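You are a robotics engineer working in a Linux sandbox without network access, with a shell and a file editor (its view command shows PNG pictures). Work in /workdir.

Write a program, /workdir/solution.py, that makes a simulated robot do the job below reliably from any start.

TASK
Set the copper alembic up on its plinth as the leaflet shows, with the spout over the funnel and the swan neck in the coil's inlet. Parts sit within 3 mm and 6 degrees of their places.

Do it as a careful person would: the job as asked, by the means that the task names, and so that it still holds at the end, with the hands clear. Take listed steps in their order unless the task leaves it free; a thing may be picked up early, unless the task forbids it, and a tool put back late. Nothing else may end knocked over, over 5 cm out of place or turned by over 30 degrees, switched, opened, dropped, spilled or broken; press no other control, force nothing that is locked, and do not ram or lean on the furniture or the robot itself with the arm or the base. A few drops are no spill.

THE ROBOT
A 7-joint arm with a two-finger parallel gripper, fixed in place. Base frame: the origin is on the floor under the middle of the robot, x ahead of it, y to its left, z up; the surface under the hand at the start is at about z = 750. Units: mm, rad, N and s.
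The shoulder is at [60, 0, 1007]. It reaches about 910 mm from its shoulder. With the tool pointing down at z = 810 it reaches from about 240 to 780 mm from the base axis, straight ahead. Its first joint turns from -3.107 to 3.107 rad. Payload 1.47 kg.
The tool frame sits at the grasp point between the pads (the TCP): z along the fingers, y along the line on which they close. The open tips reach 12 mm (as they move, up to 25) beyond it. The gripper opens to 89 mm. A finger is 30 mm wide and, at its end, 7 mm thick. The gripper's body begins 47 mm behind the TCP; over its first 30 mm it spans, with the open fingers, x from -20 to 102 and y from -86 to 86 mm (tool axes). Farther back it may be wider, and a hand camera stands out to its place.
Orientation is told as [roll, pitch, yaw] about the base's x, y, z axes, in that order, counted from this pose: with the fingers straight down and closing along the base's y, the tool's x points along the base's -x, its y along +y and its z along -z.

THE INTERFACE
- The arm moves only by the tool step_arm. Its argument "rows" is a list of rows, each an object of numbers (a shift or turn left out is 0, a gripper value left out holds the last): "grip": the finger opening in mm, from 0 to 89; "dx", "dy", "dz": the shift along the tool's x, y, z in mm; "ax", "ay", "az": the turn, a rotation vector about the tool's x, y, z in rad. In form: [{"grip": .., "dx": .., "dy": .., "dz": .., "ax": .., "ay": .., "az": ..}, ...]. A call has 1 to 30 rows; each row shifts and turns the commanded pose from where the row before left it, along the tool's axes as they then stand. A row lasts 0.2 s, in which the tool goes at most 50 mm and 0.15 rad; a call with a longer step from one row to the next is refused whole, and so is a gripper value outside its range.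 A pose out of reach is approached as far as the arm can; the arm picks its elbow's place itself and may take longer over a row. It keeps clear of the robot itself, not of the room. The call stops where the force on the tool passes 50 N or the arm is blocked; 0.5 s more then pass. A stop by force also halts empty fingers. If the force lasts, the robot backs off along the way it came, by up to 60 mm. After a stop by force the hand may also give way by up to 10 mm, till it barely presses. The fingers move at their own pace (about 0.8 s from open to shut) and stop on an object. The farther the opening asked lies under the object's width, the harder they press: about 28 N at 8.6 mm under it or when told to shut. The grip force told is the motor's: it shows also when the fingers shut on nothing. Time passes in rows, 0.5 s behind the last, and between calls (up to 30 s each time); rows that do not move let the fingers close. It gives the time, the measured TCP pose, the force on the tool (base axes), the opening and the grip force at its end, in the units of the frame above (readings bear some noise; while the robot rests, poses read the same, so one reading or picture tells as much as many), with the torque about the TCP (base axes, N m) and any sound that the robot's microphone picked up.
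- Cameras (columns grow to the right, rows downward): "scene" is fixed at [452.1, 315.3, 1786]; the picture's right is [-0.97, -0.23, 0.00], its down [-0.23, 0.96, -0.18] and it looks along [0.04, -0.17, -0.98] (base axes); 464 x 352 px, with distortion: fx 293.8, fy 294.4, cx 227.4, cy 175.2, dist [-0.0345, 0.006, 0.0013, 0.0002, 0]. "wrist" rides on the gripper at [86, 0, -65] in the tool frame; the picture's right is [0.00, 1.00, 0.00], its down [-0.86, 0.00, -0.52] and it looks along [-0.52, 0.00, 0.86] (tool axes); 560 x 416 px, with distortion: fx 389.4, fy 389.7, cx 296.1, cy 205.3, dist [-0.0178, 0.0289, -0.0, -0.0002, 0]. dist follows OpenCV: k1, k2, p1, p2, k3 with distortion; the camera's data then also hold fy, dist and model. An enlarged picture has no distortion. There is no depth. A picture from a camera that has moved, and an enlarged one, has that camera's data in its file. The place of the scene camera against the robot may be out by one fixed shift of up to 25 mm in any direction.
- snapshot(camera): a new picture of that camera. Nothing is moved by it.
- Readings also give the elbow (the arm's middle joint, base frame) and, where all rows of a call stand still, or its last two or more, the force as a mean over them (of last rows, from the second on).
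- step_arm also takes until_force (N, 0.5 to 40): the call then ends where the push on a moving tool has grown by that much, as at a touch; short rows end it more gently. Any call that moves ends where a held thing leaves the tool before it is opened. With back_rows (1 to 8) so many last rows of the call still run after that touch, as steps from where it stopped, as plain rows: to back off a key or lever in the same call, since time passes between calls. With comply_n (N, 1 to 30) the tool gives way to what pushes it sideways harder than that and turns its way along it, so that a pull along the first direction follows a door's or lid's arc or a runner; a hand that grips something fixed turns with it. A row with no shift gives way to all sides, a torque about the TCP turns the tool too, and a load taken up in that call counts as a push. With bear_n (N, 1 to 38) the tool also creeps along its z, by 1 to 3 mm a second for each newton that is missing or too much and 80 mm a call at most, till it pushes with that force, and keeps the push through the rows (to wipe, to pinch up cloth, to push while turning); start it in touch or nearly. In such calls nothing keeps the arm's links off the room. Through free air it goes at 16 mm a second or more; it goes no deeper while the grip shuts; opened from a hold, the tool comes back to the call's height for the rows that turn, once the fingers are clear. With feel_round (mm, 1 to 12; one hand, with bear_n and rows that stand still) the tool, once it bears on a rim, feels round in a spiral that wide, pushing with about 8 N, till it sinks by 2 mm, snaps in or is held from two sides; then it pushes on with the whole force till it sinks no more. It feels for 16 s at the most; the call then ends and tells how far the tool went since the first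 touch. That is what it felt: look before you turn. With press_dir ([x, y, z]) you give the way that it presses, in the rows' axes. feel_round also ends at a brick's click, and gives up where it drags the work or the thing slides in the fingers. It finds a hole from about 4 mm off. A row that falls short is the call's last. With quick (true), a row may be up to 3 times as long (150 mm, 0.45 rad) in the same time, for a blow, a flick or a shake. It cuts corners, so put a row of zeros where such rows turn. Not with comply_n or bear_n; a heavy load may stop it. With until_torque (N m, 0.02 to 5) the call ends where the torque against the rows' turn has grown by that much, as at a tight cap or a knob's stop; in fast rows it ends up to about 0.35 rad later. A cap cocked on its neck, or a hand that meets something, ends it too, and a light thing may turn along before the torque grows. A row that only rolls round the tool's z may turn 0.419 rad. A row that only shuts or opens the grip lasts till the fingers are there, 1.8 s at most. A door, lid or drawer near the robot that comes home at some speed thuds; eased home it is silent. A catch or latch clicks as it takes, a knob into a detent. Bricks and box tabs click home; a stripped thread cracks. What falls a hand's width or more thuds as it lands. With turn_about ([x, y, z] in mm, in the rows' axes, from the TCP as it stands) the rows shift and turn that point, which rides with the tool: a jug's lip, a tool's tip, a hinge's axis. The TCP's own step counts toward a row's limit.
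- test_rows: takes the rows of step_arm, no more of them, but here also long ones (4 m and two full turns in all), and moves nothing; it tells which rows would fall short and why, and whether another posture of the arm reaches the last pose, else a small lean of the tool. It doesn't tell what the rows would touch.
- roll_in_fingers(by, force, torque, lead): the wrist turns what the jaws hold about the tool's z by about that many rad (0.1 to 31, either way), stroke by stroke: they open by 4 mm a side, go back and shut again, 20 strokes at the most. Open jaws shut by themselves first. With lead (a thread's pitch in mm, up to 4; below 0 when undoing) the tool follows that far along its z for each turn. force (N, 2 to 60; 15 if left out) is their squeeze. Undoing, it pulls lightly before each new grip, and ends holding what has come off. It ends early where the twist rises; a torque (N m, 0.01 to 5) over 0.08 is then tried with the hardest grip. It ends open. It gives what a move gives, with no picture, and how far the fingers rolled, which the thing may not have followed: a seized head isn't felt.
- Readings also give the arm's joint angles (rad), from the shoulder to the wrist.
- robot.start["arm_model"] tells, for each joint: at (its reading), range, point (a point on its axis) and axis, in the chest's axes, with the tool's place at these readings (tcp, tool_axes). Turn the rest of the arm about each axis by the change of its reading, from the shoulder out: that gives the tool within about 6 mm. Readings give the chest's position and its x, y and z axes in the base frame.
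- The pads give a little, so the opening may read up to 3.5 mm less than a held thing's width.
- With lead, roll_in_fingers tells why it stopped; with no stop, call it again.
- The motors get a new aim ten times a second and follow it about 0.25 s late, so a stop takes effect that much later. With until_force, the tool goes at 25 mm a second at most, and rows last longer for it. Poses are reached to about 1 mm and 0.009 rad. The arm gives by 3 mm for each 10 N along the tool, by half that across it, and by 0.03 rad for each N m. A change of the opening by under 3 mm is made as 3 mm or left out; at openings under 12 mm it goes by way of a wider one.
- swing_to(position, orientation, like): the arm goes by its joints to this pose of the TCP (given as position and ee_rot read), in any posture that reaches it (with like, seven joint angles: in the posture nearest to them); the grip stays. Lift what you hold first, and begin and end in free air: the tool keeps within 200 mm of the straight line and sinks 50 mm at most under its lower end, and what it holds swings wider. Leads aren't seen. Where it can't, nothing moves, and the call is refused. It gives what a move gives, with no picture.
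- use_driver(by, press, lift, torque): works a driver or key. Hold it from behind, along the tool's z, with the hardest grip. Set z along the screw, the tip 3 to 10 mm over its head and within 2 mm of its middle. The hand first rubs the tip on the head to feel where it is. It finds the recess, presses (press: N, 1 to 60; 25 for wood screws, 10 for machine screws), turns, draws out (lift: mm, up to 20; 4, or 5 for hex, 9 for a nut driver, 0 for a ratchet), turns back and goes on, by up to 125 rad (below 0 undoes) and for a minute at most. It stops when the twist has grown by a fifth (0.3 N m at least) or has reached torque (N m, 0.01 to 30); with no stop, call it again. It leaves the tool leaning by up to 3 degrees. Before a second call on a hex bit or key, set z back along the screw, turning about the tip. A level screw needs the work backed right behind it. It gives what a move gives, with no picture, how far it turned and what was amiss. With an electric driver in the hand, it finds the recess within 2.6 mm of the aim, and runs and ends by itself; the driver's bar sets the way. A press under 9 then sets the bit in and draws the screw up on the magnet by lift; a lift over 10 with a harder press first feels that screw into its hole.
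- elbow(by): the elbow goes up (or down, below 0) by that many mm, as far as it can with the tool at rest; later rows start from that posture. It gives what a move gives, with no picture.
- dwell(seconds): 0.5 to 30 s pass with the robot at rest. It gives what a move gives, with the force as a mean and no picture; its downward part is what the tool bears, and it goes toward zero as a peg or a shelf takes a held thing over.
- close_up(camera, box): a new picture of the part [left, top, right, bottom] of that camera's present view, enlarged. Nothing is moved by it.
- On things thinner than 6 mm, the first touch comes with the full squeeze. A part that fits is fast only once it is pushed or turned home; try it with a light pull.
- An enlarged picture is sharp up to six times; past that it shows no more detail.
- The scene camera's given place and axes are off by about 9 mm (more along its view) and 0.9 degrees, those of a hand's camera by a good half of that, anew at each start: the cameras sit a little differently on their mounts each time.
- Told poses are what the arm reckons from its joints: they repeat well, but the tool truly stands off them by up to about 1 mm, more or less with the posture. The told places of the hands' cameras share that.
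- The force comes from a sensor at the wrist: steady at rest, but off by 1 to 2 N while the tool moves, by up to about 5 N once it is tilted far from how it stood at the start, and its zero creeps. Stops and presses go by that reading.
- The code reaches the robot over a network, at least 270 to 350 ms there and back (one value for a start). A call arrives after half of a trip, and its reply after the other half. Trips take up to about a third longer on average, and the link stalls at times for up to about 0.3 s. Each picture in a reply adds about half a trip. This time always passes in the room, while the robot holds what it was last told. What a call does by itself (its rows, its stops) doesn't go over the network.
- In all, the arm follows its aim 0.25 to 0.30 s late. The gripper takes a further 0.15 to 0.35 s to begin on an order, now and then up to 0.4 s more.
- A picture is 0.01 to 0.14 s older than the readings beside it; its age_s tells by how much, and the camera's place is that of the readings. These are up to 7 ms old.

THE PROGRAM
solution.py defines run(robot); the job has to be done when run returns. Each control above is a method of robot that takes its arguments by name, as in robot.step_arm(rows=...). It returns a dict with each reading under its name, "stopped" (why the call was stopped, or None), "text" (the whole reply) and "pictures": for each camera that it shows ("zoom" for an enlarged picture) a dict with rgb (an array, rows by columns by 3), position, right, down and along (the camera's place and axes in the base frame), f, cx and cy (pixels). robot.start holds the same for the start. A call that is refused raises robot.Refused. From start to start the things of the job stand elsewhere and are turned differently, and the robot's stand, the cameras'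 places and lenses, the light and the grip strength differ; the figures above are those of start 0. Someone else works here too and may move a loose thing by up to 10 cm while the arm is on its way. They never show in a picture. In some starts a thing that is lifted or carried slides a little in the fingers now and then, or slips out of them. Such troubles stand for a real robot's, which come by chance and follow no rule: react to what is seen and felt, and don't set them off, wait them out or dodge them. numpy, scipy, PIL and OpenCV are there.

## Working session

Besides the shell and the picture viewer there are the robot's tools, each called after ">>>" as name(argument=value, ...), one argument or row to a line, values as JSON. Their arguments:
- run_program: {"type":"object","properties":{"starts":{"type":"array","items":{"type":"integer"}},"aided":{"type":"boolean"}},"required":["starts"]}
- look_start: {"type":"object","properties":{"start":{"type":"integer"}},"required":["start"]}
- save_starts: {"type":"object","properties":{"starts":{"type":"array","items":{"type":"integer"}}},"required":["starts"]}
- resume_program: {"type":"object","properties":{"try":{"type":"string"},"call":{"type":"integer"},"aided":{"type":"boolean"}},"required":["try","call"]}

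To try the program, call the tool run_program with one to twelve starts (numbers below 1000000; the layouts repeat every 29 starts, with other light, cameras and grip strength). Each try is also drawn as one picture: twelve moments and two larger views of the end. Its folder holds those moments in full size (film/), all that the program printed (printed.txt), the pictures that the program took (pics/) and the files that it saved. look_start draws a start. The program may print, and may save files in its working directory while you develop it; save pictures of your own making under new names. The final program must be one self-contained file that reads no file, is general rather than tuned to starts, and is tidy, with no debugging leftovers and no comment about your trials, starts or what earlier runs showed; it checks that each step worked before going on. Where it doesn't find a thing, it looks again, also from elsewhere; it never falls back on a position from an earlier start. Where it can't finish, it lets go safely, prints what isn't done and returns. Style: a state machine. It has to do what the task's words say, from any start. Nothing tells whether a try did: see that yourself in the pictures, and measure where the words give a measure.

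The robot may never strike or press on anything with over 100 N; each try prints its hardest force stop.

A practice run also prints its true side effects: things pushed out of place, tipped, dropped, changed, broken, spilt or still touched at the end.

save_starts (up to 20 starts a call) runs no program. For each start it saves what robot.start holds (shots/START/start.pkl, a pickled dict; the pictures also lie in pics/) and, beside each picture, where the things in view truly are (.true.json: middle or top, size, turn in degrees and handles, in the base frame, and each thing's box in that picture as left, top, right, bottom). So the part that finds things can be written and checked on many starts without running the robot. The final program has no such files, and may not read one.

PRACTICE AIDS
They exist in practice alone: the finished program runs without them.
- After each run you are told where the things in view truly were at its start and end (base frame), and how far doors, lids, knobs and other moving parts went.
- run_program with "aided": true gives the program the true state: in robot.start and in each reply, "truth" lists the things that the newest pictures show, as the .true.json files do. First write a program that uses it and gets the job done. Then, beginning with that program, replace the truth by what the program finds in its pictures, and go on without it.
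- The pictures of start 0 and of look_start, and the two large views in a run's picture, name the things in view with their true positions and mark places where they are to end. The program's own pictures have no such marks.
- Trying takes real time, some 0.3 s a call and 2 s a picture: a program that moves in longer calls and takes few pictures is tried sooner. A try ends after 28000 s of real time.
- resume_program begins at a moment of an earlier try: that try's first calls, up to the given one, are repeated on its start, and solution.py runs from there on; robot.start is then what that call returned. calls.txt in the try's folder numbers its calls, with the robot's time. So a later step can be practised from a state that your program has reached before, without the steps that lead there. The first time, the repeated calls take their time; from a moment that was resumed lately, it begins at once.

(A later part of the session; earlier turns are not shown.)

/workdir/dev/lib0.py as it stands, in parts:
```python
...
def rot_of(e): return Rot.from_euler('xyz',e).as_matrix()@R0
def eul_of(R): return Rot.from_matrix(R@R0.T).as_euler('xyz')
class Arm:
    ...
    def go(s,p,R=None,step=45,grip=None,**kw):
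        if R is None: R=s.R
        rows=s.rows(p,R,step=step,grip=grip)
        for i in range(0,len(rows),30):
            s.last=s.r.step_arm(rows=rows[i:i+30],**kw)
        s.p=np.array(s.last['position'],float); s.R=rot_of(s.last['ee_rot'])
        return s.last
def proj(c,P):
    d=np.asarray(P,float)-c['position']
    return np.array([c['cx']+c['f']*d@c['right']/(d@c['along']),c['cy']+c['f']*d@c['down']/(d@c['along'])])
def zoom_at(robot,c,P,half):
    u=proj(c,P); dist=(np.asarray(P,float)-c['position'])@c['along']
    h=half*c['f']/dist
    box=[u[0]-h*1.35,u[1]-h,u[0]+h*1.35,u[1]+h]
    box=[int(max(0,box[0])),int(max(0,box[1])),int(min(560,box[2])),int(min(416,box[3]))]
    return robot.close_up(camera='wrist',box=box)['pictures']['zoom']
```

```bash
cd /workdir; cat >> dev/lib0.py <<'E'
SHO=np.array([0,0,1007.])
JP=np.array([[60,0,0],[60,0,0],[60,0,293],[112.5,0,293],[35,0,635.5],[35,0,635.5],[-41,0,732.5]],float)
JA=np.array([[0,0,1],[0,1,0],[0,0,1],[0,1,0],[0,0,1],[0,1,0],[0,0,1]],float)
QLO=np.array([-3.054,-2.024,-3.054,-0.052,-3.054,-1.658,-3.054]);QHI=np.array([3.054,2.059,3.054,3.159,3.054,3.106,3.054])
def fk(q):
    R=np.eye(3);t=SHO.copy();pts=[];ax=[]
    for i in range(7):
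        p=R@JP[i]+t;pts.append(p);ax.append(R@JA[i])
        R=R@Rot.from_rotvec(q[i]*JA[i]).as_matrix();t=p-R@JP[i]
    return R@np.array([-41,0,882.3])+t,R@np.diag([-1.,-1,1]),np.array(pts),np.array(ax)
def ik(p,R):
    best=None
    az=np.arctan2(p[1],p[0]-60)
    for q7 in (0,-2,2):
      for q6 in (1.2,-0.5):
        q=np.array([az,0.2,0,1.7,0,q6,q7])
        for it in range(60):
            pp,RR,pts,ax=fk(q)
            e=np.r_[(p-pp)/300,Rot.from_matrix(R@RR.T).as_rotvec()]
            J=np.r_[np.cross(ax,pp-pts).T/300,ax.T]
            Ji=J.T@np.linalg.inv(J@J.T+1e-4*np.eye(6))
            g=np.zeros(7);g[2]=-q[2]*.3;g[0]=-(q[0]-az)*.3
            d=Ji@e+(np.eye(7)-Ji@J)@g*(it<45)
            q=np.clip(q+d*min(1,.4/np.abs(d).max()),QLO+.05,QHI-.05)
        c=np.linalg.norm(e)*1000+abs(q[4])+.3*abs(q[6])+abs(q[2])+abs(q[0]-az)
        if best is None or c<best[0]: best=(c,q,np.linalg.norm(e))
    return best[1],best[2]<1e-3
CAM_P=np.array([86.,0,-65]); CAM_R=np.array([[0,1,0],[-.856,0,-.517],[-.517,0,.856]]).T
def look_pose(P,az,el,dist):
    "camera looks along azimuth az, down by el; picture upright-or-inverted so that the tool is above"
    al=np.array([np.cos(el)*np.cos(az),np.cos(el)*np.sin(az),-np.sin(el)])
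    right=np.array([-np.sin(az),np.cos(az),0]); down=np.cross(al,right)
    R=np.c_[right,down,al]@np.linalg.inv(CAM_R)
    R=Rot.from_matrix(R).as_matrix()
    c=np.asarray(P,float)-al*dist
    return c-R@CAM_P,R
def swing(a,p,R):
    q,ok=ik(np.array(p,float),R)
    if not ok: print('no ik',p); return False
    try: a.last=a.r.swing_to(position=[float(v) for v in p],orientation=[float(v) for v in eul_of(R)],like=[float(v) for v in q])
    except a.r.Refused as e: print('refused',e); return False
    a.p=np.array(a.last['position'],float); a.R=rot_of(a.last['ee_rot']); return True
def truth(r): return {t['name'].split()[-1]:t for t in r['truth']}
def brief(r): return f"t{r['time_s']} p{r['position']} e{r['ee_rot']} q{r['joint angles']} f{r['ft_force']} g{r['finger_gap']} {r['stopped']}"
E
cat dev/lib0.py > solution.py; cat >> solution.py <<'E'
def run(robot):
    a=Arm(robot); T=truth(robot.start); out=[]
    a.go([a.p[0],a.p[1],1150])
    for az,cpos in ((np.pi/2,(520,-120,900)),(-np.pi/2,(520,150,900)),(np.pi/2,(520,-50,1050)),(-np.pi/2,(520,50,1050))):
        el=0.35 if cpos[2]<1000 else 0.8
        p,R=look_pose(cpos,az,el,0)
        if not swing(a,[p[0],p[1],1150],R): continue
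        print(brief(a.last))
        print(brief(a.go(p,R)))
        c=robot.snapshot(camera='wrist')['pictures']['wrist']
        out.append(('full',None,c))
        for n,t in T.items():
            d=np.array(t['centre'])-c['position']
            if d@c['along']<100: continue
            u=proj(c,t['centre'])
            if 30<u[0]<530 and 30<u[1]<380 and max(t['size'])<200:
                out.append((n,t,zoom_at(robot,c,t['centre'],max(t['size'])*0.62)))
        out.append(('scene',None,robot.snapshot(camera='scene')['pictures']['scene']))
        a.go([a.p[0],a.p[1],1150])
    pickle.dump(out,open('out.pkl','wb'))
E
cat > dev/sheet.py <<'E'
import pickle,sys,numpy as np,cv2
def sheet(ims,cols,fn,scale=1.0,labels=None):
    ims=[cv2.resize(i,None,fx=scale,fy=scale,interpolation=cv2.INTER_AREA) for i in ims]
    H=max(i.shape[0] for i in ims);W=max(i.shape[1] for i in ims)
    rows=(len(ims)+cols-1)//cols
    M=np.zeros((rows*H,cols*W,3),np.uint8)
    for k,i in enumerate(ims):
        i=np.ascontiguousarray(i[:,:,::-1])
        if labels: cv2.putText(i,str(labels[k]),(4,16),0,0.5,(0,0,255),1,cv2.LINE_AA)
        M[k//cols*H:k//cols*H+i.shape[0],k%cols*W:k%cols*W+i.shape[1]]=i
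    cv2.imwrite(fn,M)
if __name__=='__main__':
    out=pickle.load(open(sys.argv[1],'rb'))
    sheet([o[2]['rgb'][::-1,::-1] for o in out],int(sys.argv[2]),'view/s.png',float(sys.argv[3]),[f'{k} {o[0]}' for k,o in enumerate(out)])
E
```

```text
(no output)
```

>>> run_program(
  starts=[17],
  aided=true,
)

```text
start 17: the program ran to its end; ended at 54 s after 46 calls; force stops 0; side effects: none; picture: runs/007_start17/film.png
truly, at the start (base frame, mm): spirit burner middle [496.0, 432.0, 776.0], turned -76.0 degrees; stove ring middle [409.0, 345.0, 785.0], turned 111.0 degrees; copper boiler middle [711.0, 352.0, 792.0], turned -163.0 degrees; copper column middle [580.0, 381.0, 783.0], turned -41.0 degrees; petal sieve middle [406.0, 197.0, 786.0], turned 103.0 degrees; onion helmet middle [707.0, 178.0, 789.0], turned 49.0 degrees; cooler pedestal middle [619.0, -181.0, 802.0], turned -64.0 degrees; receiver phial middle [483.0, -25.0, 785.0], turned 79.0 degrees; phial funnel middle [462.0, 146.0, 776.0], turned -93.0 degrees; cooling bucket middle [438.0, -238.0, 790.0], turned 20.0 degrees; cooling coil middle [534.0, -347.0, 787.0], turned 104.0 degrees; swan neck pipe middle [679.0, -198.0, 801.0], turned -90.0 degrees; dial thermometer middle [438.0, -157.0, 765.0], turned -79.0 degrees; alembic kit board middle [556.0, 50.0, 783.0], turned -90.0 degrees; walnut plinth middle [603.0, 50.0, 769.0], turned -90.0 degrees
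truly, at the end (base frame, mm): spirit burner middle [496.0, 432.0, 776.0], turned -76.0 degrees; stove ring middle [409.0, 345.0, 785.0], turned 111.0 degrees; copper boiler middle [711.0, 352.0, 792.0], turned -163.0 degrees; copper column middle [580.0, 381.0, 783.0], turned -41.0 degrees; petal sieve middle [406.0, 197.0, 786.0], turned 103.0 degrees; onion helmet middle [707.0, 178.0, 789.0], turned 49.0 degrees; cooler pedestal middle [619.0, -181.0, 802.0], turned -64.0 degrees; receiver phial middle [483.0, -25.0, 785.0], turned 79.0 degrees; phial funnel middle [462.0, 146.0, 776.0], turned -93.0 degrees; cooling bucket middle [438.0, -238.0, 790.0], turned 20.0 degrees; cooling coil middle [534.0, -347.0, 787.0], turned 104.0 degrees; swan neck pipe middle [679.0, -198.0, 801.0], turned -90.0 degrees; dial thermometer middle [438.0, -157.0, 765.0], turned -79.0 degrees; walnut plinth middle [603.0, 50.0, 769.0], turned -90.0 degrees; alembic kit board middle [556.0, 50.0, 783.0], turned -90.0 degrees
t7.2 p[519.6, -12.0, 1150.2] e[0.0, -0.681, 1.569] q[0.038, 0.061, -0.426, 1.562, 0.663, 1.772, 1.236] f[-0.7, -0.6, -0.4] g88.8 None
t9.3 p[520.9, -13.2, 902.5] e[0.0, -0.679, 1.572] q[0.038, 0.216, -0.379, 2.056, 0.756, 1.264, 0.848] f[-0.5, -0.6, 0.0] g88.8 None
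t20.3 p[520.1, 42.0, 1150.1] e[0.0, -0.675, -1.569] q[0.374, 0.099, 0.056, 1.504, -0.63, 1.806, -1.21] f[0.0, 0.1, -0.2] g88.8 None
t22.6 p[520.0, 42.1, 902.3] e[0.002, -0.681, -1.576] q[0.248, 0.232, 0.14, 2.018, -0.688, 1.276, -0.841] f[0.1, -0.1, -0.4] g88.8 None
t33.3 p[519.6, 48.3, 1150.1] e[0.0, -0.229, 1.568] q[0.056, -0.03, -0.072, 1.566, 0.227, 1.607, 1.566] f[-0.4, -0.2, -0.3] g88.8 None
t35.0 p[520.3, 48.3, 1006.1] e[0.0, -0.231, 1.571] q[0.059, -0.051, -0.061, 1.998, 0.243, 1.204, 1.482] f[-0.4, -0.4, 0.2] g88.8 None
t46.6 p[520.1, -48.5, 1149.8] e[0.0, -0.223, -1.569] q[0.084, -0.028, -0.066, 1.566, -0.225, 1.607, -1.564] f[-0.3, -0.1, -0.1] g88.8 None
t48.3 p[520.1, -48.8, 1007.1] e[-0.003, -0.234, -1.571] q[0.075, -0.047, -0.072, 1.993, -0.253, 1.211, -1.473] f[-0.2, -0.3, 0.4] g88.8 None
```

```bash
cd /workdir; d=$(ls -d runs/*start17 | tail -1); python3 dev/sheet.py $d/out.pkl 6 0.55
```

```text
(no output)
```

View /workdir/view/s.png

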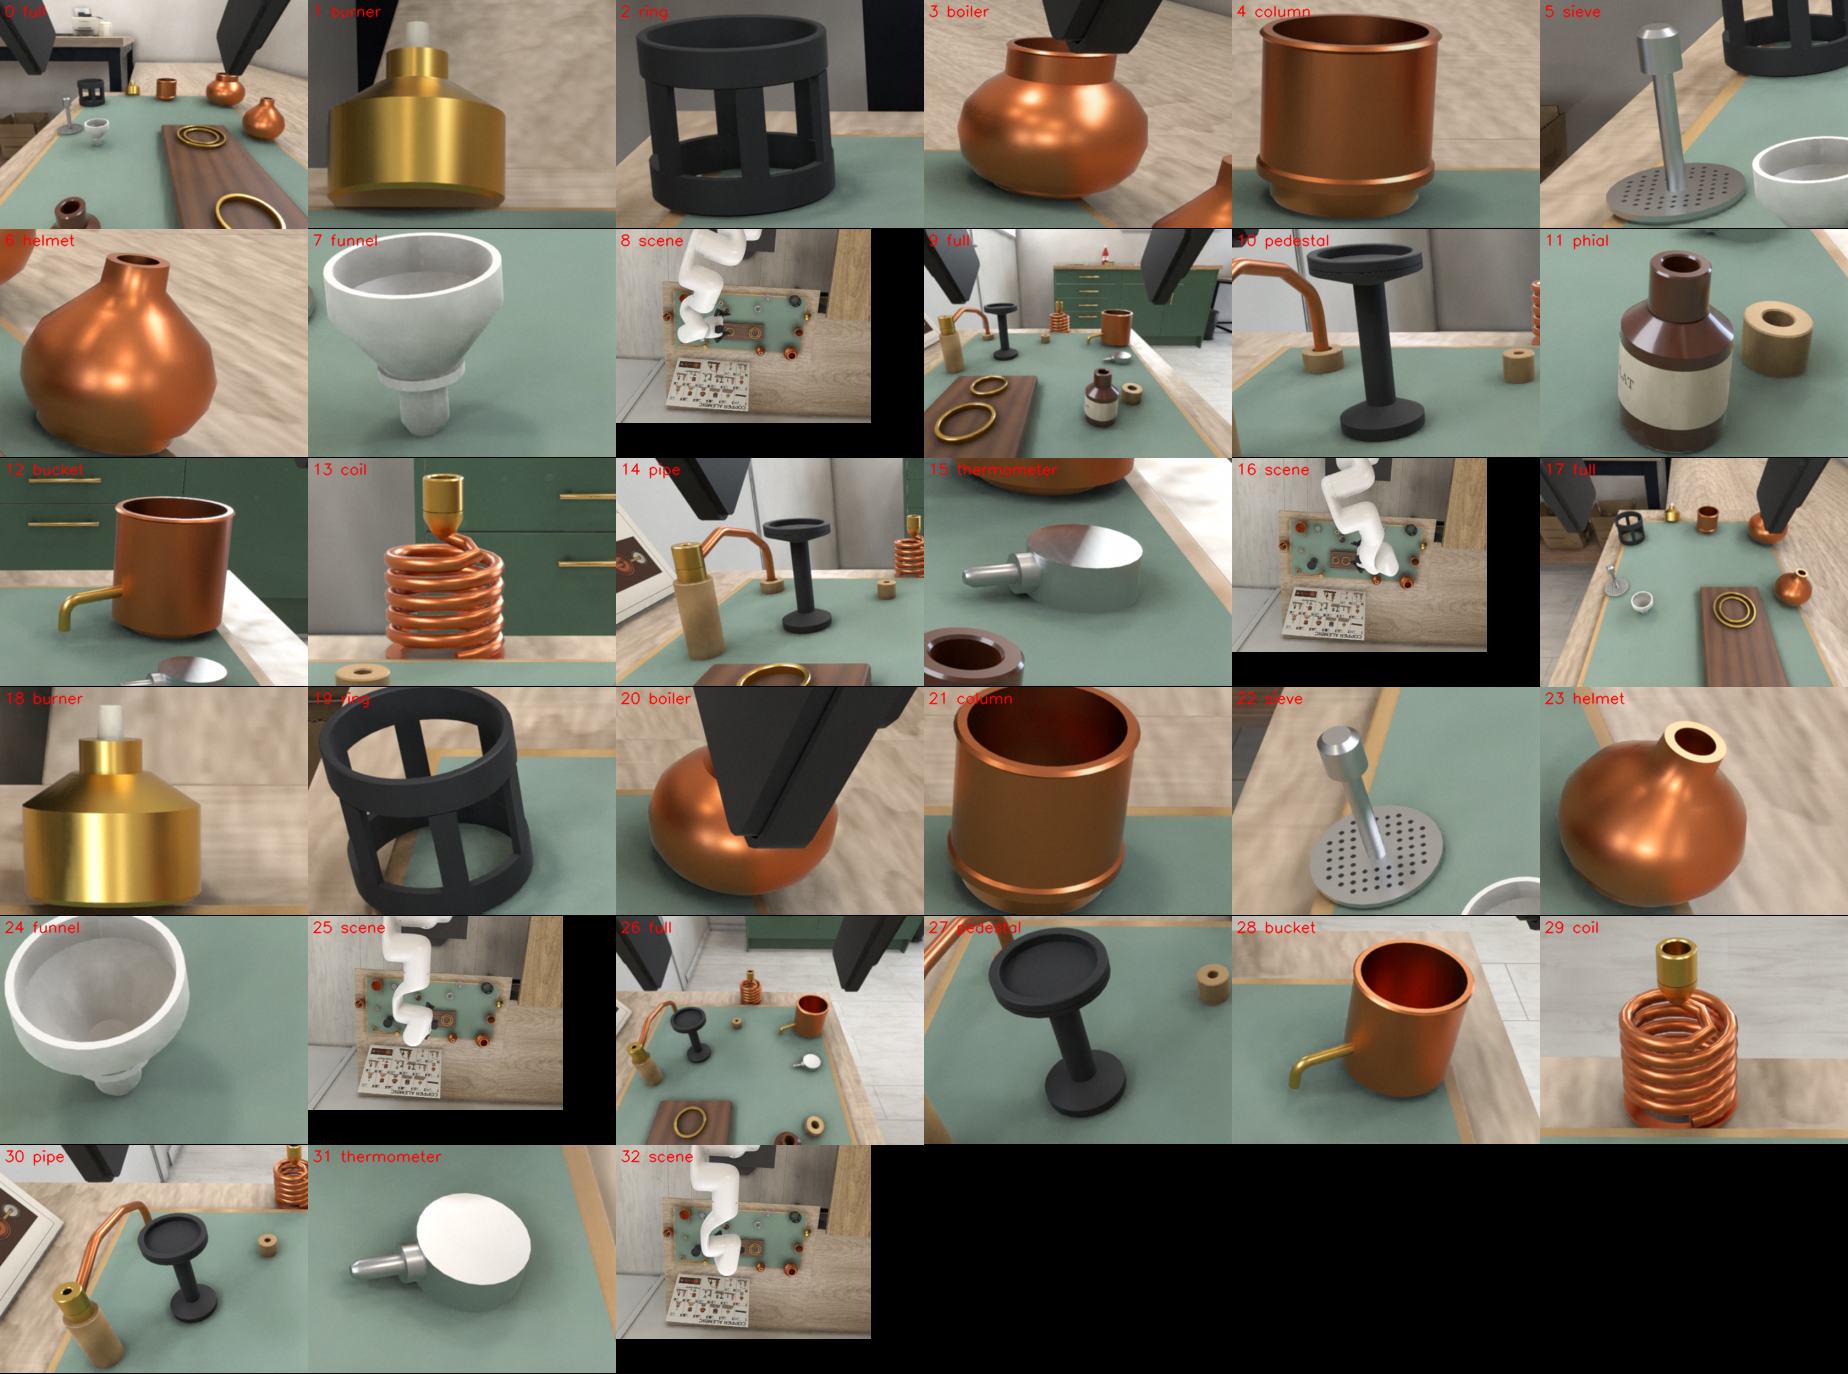

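```bash
cd /workdir; cat dev/lib0.py > solution.py; cat >> solution.py <<'E'
def run(robot):
    a=Arm(robot); T=truth(robot.start); out=[]
    def shot(tag,t,c): 
        c=dict(c); c['tool']=(a.p.copy(),a.R.copy(),a.last['finger_gap'],a.last['joint angles']); out.append((tag,t,c))
    def goto(p,R):
        q,ok=ik(np.array(p,float),R)
        if not ok: return False
        if np.abs(q-np.array(a.last['joint angles'])).max()>0.9:
            if a.p[2]<1100: a.go([a.p[0],a.p[1],1100])
            if not swing(a,[p[0],p[1],max(p[2],1100)],R): return False
        a.go(p,R); a.last=robot.dwell(seconds=0.5); a.p=np.array(a.last['position'],float); a.R=rot_of(a.last['ee_rot'])
        print(brief(a.last)); return True
    goto([450,0,1150],rot_of([0,0,np.pi]))
    T.update(truth(robot.snapshot(camera='scene')))
    pl=np.array(T['plinth']['centre'])
    for g in (89,60,30,0,89):
        a.go(a.p,grip=g); a.last=robot.dwell(seconds=1.5)
        shot('fingers',g,robot.snapshot(camera='wrist')['pictures']['wrist'])
    for az,el in ((0,1.3),(1.57,1.0),(-1.57,1.0),(2.3,1.1),(-2.3,1.1),(3.14,1.3)):
        p,R=look_pose(pl+[0,20,10],az+(0.7 if az==0 else 0),el,280)
        if not goto(p,R): continue
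        c=robot.snapshot(camera='wrist')['pictures']['wrist']; shot('full',None,c)
        shot('rings',None,zoom_at(robot,c,pl+[0,90,12],45))
        shot('rings',None,zoom_at(robot,c,pl+[0,-78,12],50))
    for az,el,cpos in ((1.57,.3,(-100,-50,880)),(1.57,.5,(-100,100,930)),(1.3,.7,(-130,120,1000)),(1.9,.8,(0,100,1020)),(-1.57,.3,(-100,50,880)),(-1.57,.5,(-100,-80,930)),(-1.3,.7,(-130,-100,1000)),(-1.9,.8,(0,-100,1020)),(2.4,.9,(-20,-130,1020)),(-2.4,.9,(-20,130,1020))):
        p,R=look_pose([pl[0]+cpos[0],pl[1]+cpos[1],cpos[2]],az,el,0)
        if not goto(p,R): continue
        c=robot.snapshot(camera='wrist')['pictures']['wrist']; shot('full',None,c)
        for n,t in T.items():
            d=np.array(t['centre'])-c['position']
            if not 100<d@c['along']<430: continue
            u=proj(c,t['centre'])
            if 30<u[0]<530 and 30<u[1]<380 and max(t['size'])<200:
                shot(n,t,zoom_at(robot,c,t['centre'],max(t['size'])*0.68))
    pickle.dump((T,out),open('out.pkl','wb'))
E
```

```text
(no output)
```

>>> run_program(
  starts=[1,6,12],
  aided=true,
)

```text
start 1: the program ran to its end; ended at 160 s after 135 calls; force stops 0; side effects: none; picture: runs/008_start1/film.png
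truly, at the start (base frame, mm): spirit burner middle [651.0, 127.0, 779.0], turned 150.0 degrees; stove ring middle [400.0, 283.0, 785.0], turned -166.0 degrees; copper boiler middle [518.0, 346.0, 792.0], turned 168.0 degrees; copper column middle [636.0, 278.0, 783.0], turned -128.0 degrees; petal sieve middle [420.0, -58.0, 786.0], turned 6.0 degrees; onion helmet middle [488.0, 211.0, 789.0], turned 105.0 degrees; cooler pedestal middle [461.0, -136.0, 802.0], turned -87.0 degrees; receiver phial middle [525.0, -247.0, 785.0], turned -67.0 degrees; phial funnel middle [379.0, -336.0, 776.0], turned 61.0 degrees; cooling bucket middle [473.0, -388.0, 786.0], turned 3.0 degrees; cooling coil middle [322.0, -181.0, 792.0], turned 20.0 degrees; swan neck pipe middle [629.0, -248.0, 801.0], turned -90.0 degrees; dial thermometer middle [677.0, -320.0, 772.0], turned 77.0 degrees; alembic kit board middle [506.0, 0.0, 783.0], turned -90.0 degrees; walnut plinth middle [554.0, 0.0, 769.0], turned -90.0 degrees
truly, at the end (base frame, mm): stove ring middle [400.0, 283.0, 785.0], turned -166.0 degrees; copper boiler middle [518.0, 346.0, 792.0], turned 168.0 degrees; copper column middle [636.0, 278.0, 783.0], turned -128.0 degrees; petal sieve middle [420.0, -58.0, 786.0], turned 6.0 degrees; cooler pedestal middle [461.0, -136.0, 802.0], turned -87.0 degrees; receiver phial middle [525.0, -247.0, 785.0], turned -67.0 degrees; phial funnel middle [379.0, -336.0, 776.0], turned 61.0 degrees; cooling bucket middle [473.0, -388.0, 786.0], turned 3.0 degrees; cooling coil middle [322.0, -181.0, 792.0], turned 20.0 degrees; swan neck pipe middle [629.0, -248.0, 801.0], turned -90.0 degrees; dial thermometer middle [677.0, -320.0, 772.0], turned 77.0 degrees; alembic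 kit board middle [506.0, 0.0, 783.0], turned -90.0 degrees; walnut plinth middle [554.0, 0.0, 769.0], turned -90.0 degrees
t7.6 p[450.1, -0.1, 1150.4] e[0.002, 0.0, 3.14] q[-0.005, -0.26, 0.003, 1.784, 0.0, 1.618, 0.0] f[-0.1, -0.2, 0.1] g88.7 None
t37.5 p[547.1, 14.3, 963.1] e[0.002, 0.267, 0.702] q[0.044, 0.237, 0.065, 1.73, -0.166, 1.4, 2.594] f[0.0, -0.1, 0.0] g88.7 None
t46.1 p[553.8, -43.3, 951.9] e[-0.003, -0.026, 1.576] q[-0.124, 0.099, 0.028, 1.967, 0.026, 1.075, 1.456] f[-0.2, 0.2, -0.1] g88.7 None
t56.9 p[553.5, 82.5, 951.8] e[0.002, -0.027, -1.571] q[0.152, 0.117, 0.026, 1.944, -0.035, 1.084, -1.377] f[0.0, -0.1, 0.1] g88.7 None
t69.3 p[585.4, -14.1, 957.9] e[0.0, 0.073, 2.301] q[-0.003, 0.155, -0.002, 1.89, -0.063, 1.047, 0.866] f[0.0, 0.2, -0.1] g88.7 None
t78.6 p[584.0, 53.7, 957.0] e[-0.002, 0.073, -2.3] q[-0.031, 0.159, 0.122, 1.89, 0.037, 1.04, -0.771] f[-0.1, 0.3, -0.1] g88.7 None
t83.8 p[564.6, 20.6, 963.3] e[0.002, 0.276, 3.138] q[-0.038, -0.058, 0.082, 2.208, -0.017, 0.716, 0.061] f[-0.1, 0.1, 0.0] g88.7 None
t90.2 p[453.5, 57.4, 888.7] e[0.005, -0.73, 1.571] q[-0.161, -0.003, -0.045, 2.382, 0.813, 1.114, 0.857] f[-0.2, 0.0, -0.2] g88.7 None
t96.0 p[454.0, 206.9, 917.2] e[0.002, -0.527, 1.565] q[0.065, -0.099, 0.222, 2.379, 0.737, 0.843, 1.363] f[-0.2, -0.1, -0.1] g88.7 None
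t101.1 p[451.3, 218.1, 965.3] e[-0.003, -0.327, 1.299] q[0.049, -0.22, 0.344, 2.334, 0.44, 0.853, 1.972] f[-0.3, -0.1, -0.2] g88.7 None
t107.7 p[522.1, 194.2, 976.4] e[0.0, -0.232, 1.899] q[0.023, 0.105, 0.291, 1.908, 0.222, 1.147, 1.461] f[0.0, 0.1, -0.1] g88.7 None
t119.3 p[454.3, -56.9, 888.5] e[0.0, -0.727, -1.572] q[0.04, -0.003, 0.166, 2.382, -0.815, 1.108, -0.855] f[-0.1, 0.3, -0.1] g88.7 None
t126.2 p[455.1, -187.5, 917.7] e[-0.003, -0.523, -1.565] q[-0.155, -0.108, -0.084, 2.388, -0.707, 0.864, -1.342] f[0.1, 0.2, -0.2] g88.7 None
t131.9 p[452.1, -199.1, 965.1] e[0.007, -0.332, -1.302] q[-0.136, -0.237, -0.218, 2.358, -0.422, 0.855, -1.939] f[0.0, 0.0, -0.2] g88.7 None
t138.2 p[521.7, -193.2, 976.0] e[-0.007, -0.231, -1.899] q[-0.126, 0.106, -0.182, 1.902, -0.232, 1.157, -1.452] f[-0.1, 0.1, -0.3] g88.7 None
t148.6 p[464.3, -66.3, 966.6] e[0.002, -0.128, 2.4] q[-0.091, -0.11, -0.103, 2.145, 0.058, 1.215, 0.525] f[-0.1, 0.3, -0.3] g88.7 None
t157.3 p[465.0, 66.1, 965.8] e[0.002, -0.127, -2.4] q[0.145, -0.108, 0.051, 2.145, -0.066, 1.213, -0.52] f[-0.1, 0.1, 0.0] g88.7 None

start 6: the program ran to its end; ended at 161 s after 131 calls; force stops 0; side effects: none; picture: runs/008_start6/film.png
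truly, at the start (base frame, mm): spirit burner middle [374.0, 83.0, 776.0], turned 74.0 degrees; stove ring middle [496.0, 245.0, 785.0], turned -94.0 degrees; copper boiler middle [702.0, 181.0, 792.0], turned 42.0 degrees; copper column middle [590.0, 150.0, 783.0], turned -176.0 degrees; petal sieve middle [590.0, 228.0, 786.0], turned -83.0 degrees; onion helmet middle [794.0, 79.0, 774.0], turned 55.0 degrees; cooler pedestal middle [590.0, -325.0, 802.0], turned -83.0 degrees; receiver phial middle [514.0, -196.0, 785.0], turned -169.0 degrees; phial funnel middle [449.0, 61.0, 776.0], turned 108.0 degrees; cooling bucket middle [486.0, -53.0, 790.0], turned 88.0 degrees; cooling coil middle [371.0, -235.0, 792.0], turned -48.0 degrees; swan neck pipe middle [679.0, -298.0, 801.0], turned -90.0 degrees; dial thermometer middle [395.0, -130.0, 765.0], turned 168.0 degrees; alembic kit board middle [556.0, -50.0, 783.0], turned -90.0 degrees; walnut plinth middle [604.0, -50.0, 769.0], turned -90.0 degrees
truly, at the end (base frame, mm): spirit burner middle [374.0, 83.0, 776.0], turned 74.0 degrees; stove ring middle [496.0, 245.0, 785.0], turned -94.0 degrees; onion helmet middle [794.0, 79.0, 774.0], turned 55.0 degrees; cooler pedestal middle [590.0, -325.0, 802.0], turned -83.0 degrees; receiver phial middle [514.0, -196.0, 785.0], turned -169.0 degrees; phial funnel middle [449.0, 61.0, 776.0], turned 108.0 degrees; cooling bucket middle [486.0, -53.0, 790.0], turned 88.0 degrees; cooling coil middle [371.0, -235.0, 792.0], turned -48.0 degrees; swan neck pipe middle [679.0, -298.0, 801.0], turned -90.0 degrees; dial thermometer middle [395.0, -130.0, 765.0], turned 168.0 degrees; alembic kit board middle [556.0, -50.0, 783.0], turned -90.0 degrees; walnut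 plinth middle [604.0, -50.0, 769.0], turned -90.0 degrees
t7.9 p[449.8, 0.1, 1150.0] e[0.0, 0.002, -3.14] q[0.028, -0.262, -0.023, 1.787, -0.005, 1.614, 0.005] f[0.0, 0.1, 0.0] g88.8 None
t37.9 p[596.1, -36.3, 962.9] e[0.002, 0.276, 0.702] q[0.017, 0.408, -0.01, 1.494, -0.171, 1.456, 2.485] f[0.2, -0.3, 0.1] g88.8 None
t46.7 p[604.0, -92.6, 952.0] e[0.002, -0.028, 1.571] q[-0.215, 0.29, 0.042, 1.716, 0.016, 1.143, 1.389] f[0.0, -0.1, -0.1] g88.8 None
t57.6 p[603.8, 33.3, 951.7] e[0.0, -0.026, -1.57] q[0.052, 0.264, 0.021, 1.752, -0.037, 1.127, -1.482] f[-0.1, 0.1, 0.0] g88.8 None
t67.7 p[634.3, -64.3, 957.8] e[0.003, 0.075, 2.301] q[-0.089, 0.328, -0.003, 1.658, -0.059, 1.103, 0.773] f[0.1, -0.2, -0.2] g88.8 None
t77.5 p[635.2, 4.8, 958.0] e[-0.002, 0.075, -2.299] q[-0.059, 0.323, 0.054, 1.665, 0.045, 1.105, -0.871] f[0.2, -0.1, -0.2] g88.8 None
t82.9 p[614.1, -30.2, 963.0] e[0.0, 0.276, 3.138] q[-0.014, 0.103, -0.045, 2.019, 0.028, 0.744, -0.073] f[0.1, -0.2, -0.1] g88.8 None
t92.0 p[503.2, 7.1, 888.1] e[-0.002, -0.73, 1.571] q[-0.143, 0.18, -0.164, 2.154, 0.78, 1.206, 0.824] f[0.3, -0.2, 0.1] g88.8 None
t98.3 p[504.0, 157.3, 916.9] e[0.004, -0.523, 1.565] q[0.108, 0.03, 0.031, 2.227, 0.667, 0.925, 1.292] f[0.2, 0.1, -0.1] g88.8 None
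t102.7 p[501.8, 168.6, 965.7] e[-0.004, -0.326, 1.302] q[0.15, -0.099, 0.103, 2.217, 0.377, 0.888, 1.874] f[0.2, 0.0, -0.1] g88.8 None
t108.1 p[571.9, 143.1, 975.9] e[0.0, -0.232, 1.9] q[0.11, 0.225, 0.075, 1.744, 0.229, 1.216, 1.34] f[0.2, -0.1, 0.0] g88.8 None
t121.5 p[504.8, -108.1, 889.4] e[0.007, -0.731, -1.574] q[0.017, 0.12, 0.044, 2.241, -0.885, 1.047, -0.939] f[0.0, -0.3, -0.2] g88.8 None
t127.9 p[503.7, -236.2, 916.6] e[-0.005, -0.529, -1.571] q[-0.201, 0.082, -0.119, 2.183, -0.693, 0.833, -1.422] f[-0.2, -0.2, 0.0] g88.8 None
t132.8 p[501.5, -249.6, 965.3] e[0.003, -0.325, -1.302] q[-0.271, -0.014, -0.159, 2.136, -0.337, 0.833, -2.065] f[0.1, -0.4, -0.1] g88.8 None
t137.7 p[571.9, -243.3, 976.2] e[0.0, -0.228, -1.899] q[-0.325, 0.312, -0.037, 1.632, -0.234, 1.199, -1.517] f[-0.1, -0.2, -0.2] g88.8 None
t147.0 p[514.4, -117.1, 966.0] e[0.0, -0.129, 2.395] q[-0.157, 0.093, -0.127, 1.915, 0.073, 1.253, 0.435] f[0.2, -0.2, -0.2] g88.8 None
t157.0 p[514.9, 16.6, 966.3] e[0.0, -0.124, -2.394] q[0.01, 0.03, 0.065, 1.991, -0.084, 1.218, -0.641] f[0.0, -0.4, -0.2] g88.8 None

start 12: the program ran to its end; ended at 156 s after 137 calls; force stops 0; side effects: none; picture: runs/008_start12/film.png
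truly, at the start (base frame, mm): spirit burner middle [431.0, 50.0, 779.0], turned -94.0 degrees; stove ring middle [534.0, 392.0, 781.0], turned -89.0 degrees; copper boiler middle [563.0, 244.0, 792.0], turned 171.0 degrees; copper column middle [372.0, 283.0, 779.0], turned -96.0 degrees; petal sieve middle [760.0, 180.0, 777.0], turned 17.0 degrees; onion helmet middle [640.0, 368.0, 789.0], turned 81.0 degrees; cooler pedestal middle [578.0, -204.0, 802.0], turned -36.0 degrees; receiver phial middle [392.0, 119.0, 785.0], turned -46.0 degrees; phial funnel middle [367.0, -334.0, 760.0], turned -111.0 degrees; cooling bucket middle [476.0, -335.0, 790.0], turned -54.0 degrees; cooling coil middle [607.0, -322.0, 796.0], turned -88.0 degrees; swan neck pipe middle [679.0, -248.0, 801.0], turned -90.0 degrees; dial thermometer middle [505.0, -195.0, 765.0], turned -116.0 degrees
truly, at the end (base frame, mm): spirit burner middle [431.0, 50.0, 779.0], turned -94.0 degrees; stove ring middle [534.0, 392.0, 781.0], turned -89.0 degrees; copper boiler middle [563.0, 244.0, 792.0], turned 171.0 degrees; copper column middle [372.0, 283.0, 779.0], turned -96.0 degrees; petal sieve middle [760.0, 180.0, 777.0], turned 17.0 degrees; onion helmet middle [640.0, 368.0, 789.0], turned 81.0 degrees; cooler pedestal middle [578.0, -204.0, 802.0], turned -36.0 degrees; receiver phial middle [392.0, 119.0, 785.0], turned -46.0 degrees; phial funnel middle [367.0, -334.0, 760.0], turned -111.0 degrees; cooling bucket middle [476.0, -335.0, 790.0], turned -54.0 degrees; cooling coil middle [607.0, -322.0, 796.0], turned -88.0 degrees; swan neck pipe middle [679.0, -248.0, 801.0], turned -90.0 degrees; dial thermometer middle [505.0, -195.0, 765.0], turned -116.0 degrees; alembic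 kit board middle [556.0, 0.0, 783.0], turned -90.0 degrees; walnut plinth middle [603.0, 0.0, 769.0], turned -90.0 degrees
t6.9 p[450.0, 0.2, 1150.0] e[-0.001, 0.005, 3.14] q[-0.021, -0.265, 0.017, 1.791, 0.005, 1.609, -0.002] f[0.2, 0.0, 0.0] g88.8 None
t36.4 p[595.6, 13.7, 963.4] e[0.002, 0.274, 0.701] q[0.122, 0.415, -0.037, 1.48, -0.141, 1.473, 2.559] f[0.3, 0.0, 0.0] g88.8 None
t46.3 p[602.8, -44.2, 953.0] e[0.0, -0.028, 1.567] q[-0.106, 0.26, 0.017, 1.752, 0.024, 1.131, 1.473] f[0.0, 0.1, -0.1] g88.8 None
t56.9 p[601.6, 83.9, 952.1] e[0.0, -0.03, -1.569] q[0.15, 0.276, 0.016, 1.735, -0.037, 1.136, -1.391] f[0.2, 0.2, 0.0] g88.8 None
t66.7 p[633.9, -14.5, 958.6] e[-0.007, 0.075, 2.298] q[0.012, 0.314, -0.023, 1.677, -0.049, 1.096, 0.855] f[0.2, 0.2, -0.2] g88.8 None
t75.9 p[633.0, 54.5, 958.2] e[-0.002, 0.071, -2.304] q[0.061, 0.323, 0.017, 1.665, 0.051, 1.105, -0.782] f[-0.1, 0.2, -0.1] g88.8 None
t81.0 p[613.6, 20.1, 962.8] e[-0.003, 0.277, 3.14] q[0.115, 0.099, -0.08, 2.026, 0.0, 0.74, 0.038] f[0.0, 0.1, -0.2] g88.8 None
t87.5 p[502.8, 57.2, 888.4] e[-0.002, -0.724, 1.572] q[-0.026, 0.138, -0.162, 2.211, 0.831, 1.129, 0.88] f[0.1, 0.1, -0.2] g88.8 None
t93.8 p[502.3, 206.4, 916.6] e[-0.001, -0.531, 1.574] q[0.216, 0.051, 0.037, 2.215, 0.698, 0.864, 1.36] f[-0.1, 0.1, -0.1] g88.8 None
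t100.0 p[501.0, 219.0, 966.4] e[0.003, -0.321, 1.295] q[0.271, -0.051, 0.096, 2.168, 0.349, 0.86, 2.005] f[0.1, 0.0, -0.4] g88.8 None
t105.8 p[571.0, 192.9, 975.3] e[0.0, -0.229, 1.901] q[0.211, 0.258, 0.068, 1.703, 0.225, 1.203, 1.435] f[0.1, -0.2, 0.0] g88.8 None
t117.0 p[503.9, -57.3, 889.2] e[0.006, -0.728, -1.576] q[0.11, 0.138, 0.075, 2.21, -0.824, 1.122, -0.883] f[0.1, 0.2, 0.0] g88.8 None
t123.4 p[502.7, -187.4, 916.6] e[-0.002, -0.525, -1.571] q[-0.113, 0.04, -0.098, 2.224, -0.682, 0.885, -1.337] f[0.4, 0.3, 0.1] g88.8 None
t128.6 p[500.9, -197.6, 966.2] e[0.002, -0.332, -1.301] q[-0.157, -0.079, -0.161, 2.197, -0.377, 0.867, -1.936] f[0.1, 0.1, -0.4] g88.8 None
t134.7 p[571.5, -193.4, 976.1] e[-0.005, -0.223, -1.899] q[-0.208, 0.262, -0.075, 1.696, -0.216, 1.208, -1.443] f[0.1, 0.3, -0.2] g88.8 None
t145.8 p[514.2, -68.1, 966.3] e[0.004, -0.126, 2.4] q[-0.063, 0.052, -0.119, 1.963, 0.073, 1.236, 0.532] f[-0.2, 0.6, -0.2] g88.8 None
t154.0 p[513.7, 66.1, 966.5] e[0.002, -0.127, -2.403] q[0.105, 0.047, 0.075, 1.969, -0.077, 1.234, -0.529] f[-0.4, 0.2, 0.3] g88.8 None
```

```bash
cd /workdir; ls runs
```

```text
002_start1
004_start3
005_start3
006_start3
007_start17
008_start1
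008_start12
008_start6
```

```bash
cd /workdir; cat > dev/ba0.py <<'E'
import pickle,sys,numpy as np,cv2
sys.path.insert(0,'dev')
from scipy.optimize import least_squares
from scipy.spatial.transform import Rotation as Rot
np.set_printoptions(precision=3,suppress=True,linewidth=200)
def camR(c):
    R=np.c_[c['right'],c['down'],c['along']];u,_,v=np.linalg.svd(R);return u@v
def calib(cs):
    sift=cv2.SIFT_create(3000,contrastThreshold=0.015);F=[]
    for c in cs:
        k,d=sift.detectAndCompute(cv2.cvtColor(c['rgb'],cv2.COLOR_RGB2GRAY),None)
        p=np.array([x.pt for x in k]);K=np.array([[c['f'],0,c['cx']],[0,c.get('fy',c['f']),c['cy']],[0,0,1]])
        n=cv2.undistortPoints(p[:,None],K,np.array(c.get('dist',[0]*5),float))[:,0]
        F.append((np.c_[n,np.ones(len(n))],d))
    Rs=np.array([camR(c) for c in cs]);Ps=np.array([c['position'] for c in cs])
    I,J,A,B=[],[],[],[]
    for i in range(len(cs)):
        for j in range(i):
            m=cv2.BFMatcher().knnMatch(F[i][1],F[j][1],k=2)
            for a,b in m:
                if a.distance<0.75*b.distance:
                    I.append(i);J.append(j);A.append(F[i][0][a.queryIdx]);B.append(F[j][0][a.trainIdx])
    I,J,A,B=map(np.array,(I,J,A,B))
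    def res(x,k=slice(None)):
        R=Rs@Rot.from_rotvec(x[3:]/1000).as_matrix();P=Ps+Rs@x[:3]
        a=np.einsum('nij,nj->ni',R[I[k]],A[k]);b=np.einsum('nij,nj->ni',R[J[k]],B[k]);t=P[J[k]]-P[I[k]]
        na=np.cross(t,a);nb=np.cross(t,b)
        return 389*(na*b).sum(1)/np.sqrt((na**2).sum(1)+(nb**2).sum(1))
    k=(np.abs(res(np.zeros(6)))<15)&(np.linalg.norm(A-B,axis=1)>0.02)
    x=np.zeros(6)
    for s in (4,2,1,.5):
        r=least_squares(res,x,args=(k,),loss='cauchy',f_scale=s);x=r.x
    e=res(x,k);print(k.sum(),(np.abs(e)<1).sum(),np.median(np.abs(e)),x,np.sqrt(np.diag(np.linalg.inv(r.jac.T@r.jac)))*.4)
    return x
if __name__=='__main__':
  for s in (1,6,12):
    T,out=pickle.load(open(f'runs/008_start{s}/out.pkl','rb'))
    cs=[o[2] for o in out if o[0]=='full']
    x=calib(cs);calib(cs[:6]);calib(cs[6:]);np.save(f'runs/008_start{s}/x.npy',x)
    for c in cs[:2]:
        p,R=c['tool'][:2];print(R.T@(c['position']-p),(R.T@camR(c)).ravel())
E
python3 dev/ba0.py; python3 - <<'E'
import sys;sys.path.insert(0,'dev')
from sheet import *
T,out=pickle.load(open('runs/008_start1/out.pkl','rb'))
o=out[:4]+[x for x in out if x[0]=='rings'][2:4]
sheet([x[2]['rgb'] for x in o],3,'view/s.png',1)
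E
```

```text
1419 882 0.4999112345165845 [ 2.731  4.772 -9.031  2.249  0.223  2.166] [0.074 0.203 0.172 0.406 0.234 0.238]
342 221 0.5258928771872848 [  2.488   4.421 -26.967   0.668   1.947  -2.351] [ 0.494  0.534 17.299  1.224  1.542  3.832]
720 507 0.33795917884858456 [ 2.165  4.037 -9.224  1.493  0.395  2.228] [0.069 0.523 0.359 0.631 0.377 0.358]
[ 87.839  -0.698 -64.823] [-0.001 -0.856 -0.516  1.    -0.    -0.002  0.001 -0.516  0.856]
[ 87.432   0.568 -65.197] [-0.001 -0.857 -0.516  1.    -0.001 -0.    -0.    -0.516  0.857]
1124 627 0.730426732225972 [-0.205  2.934 -2.968 -3.705  1.012 -6.455] [0.05  0.269 0.229 0.496 0.223 0.358]
273 146 0.7924421390839662 [  0.603   3.246 -80.822  -2.742  -0.836  -4.753] [ 1.104  0.748 49.888  1.512  3.113  5.662]
624 387 0.47198070400863606 [-0.125  4.907 -4.612 -3.065  1.449 -6.729] [0.078 0.55  0.478 0.583 0.45  0.431]
[ 85.246  -0.415 -65.24 ] [-0.001 -0.855 -0.518  1.    -0.001 -0.     0.    -0.518  0.855]
[ 85.513  -0.552 -65.021] [-0.001 -0.856 -0.517  1.    -0.001 -0.002  0.001 -0.517  0.856]
962 485 0.9703953814744966 [ 0.102  0.562 -2.072 -3.421  8.008  6.816] [0.058 0.216 0.253 0.435 0.184 0.362]
266 144 0.832079661232525 [ 2.453  0.986 30.815 -2.387  0.273 11.412] [ 0.501  0.398 16.391  0.913  1.975  3.68 ]
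463 252 0.757706668201935 [-0.3    2.982 -3.125 -1.03   7.984  8.217] [0.046 0.184 0.208 0.619 0.467 0.611]
[ 85.978   0.717 -64.958] [ 0.001 -0.856 -0.517  1.     0.002  0.     0.001 -0.517  0.856]
[ 85.311   0.069 -65.114] [ 0.002 -0.856 -0.516  1.     0.002  0.001  0.    -0.516  0.856]
```

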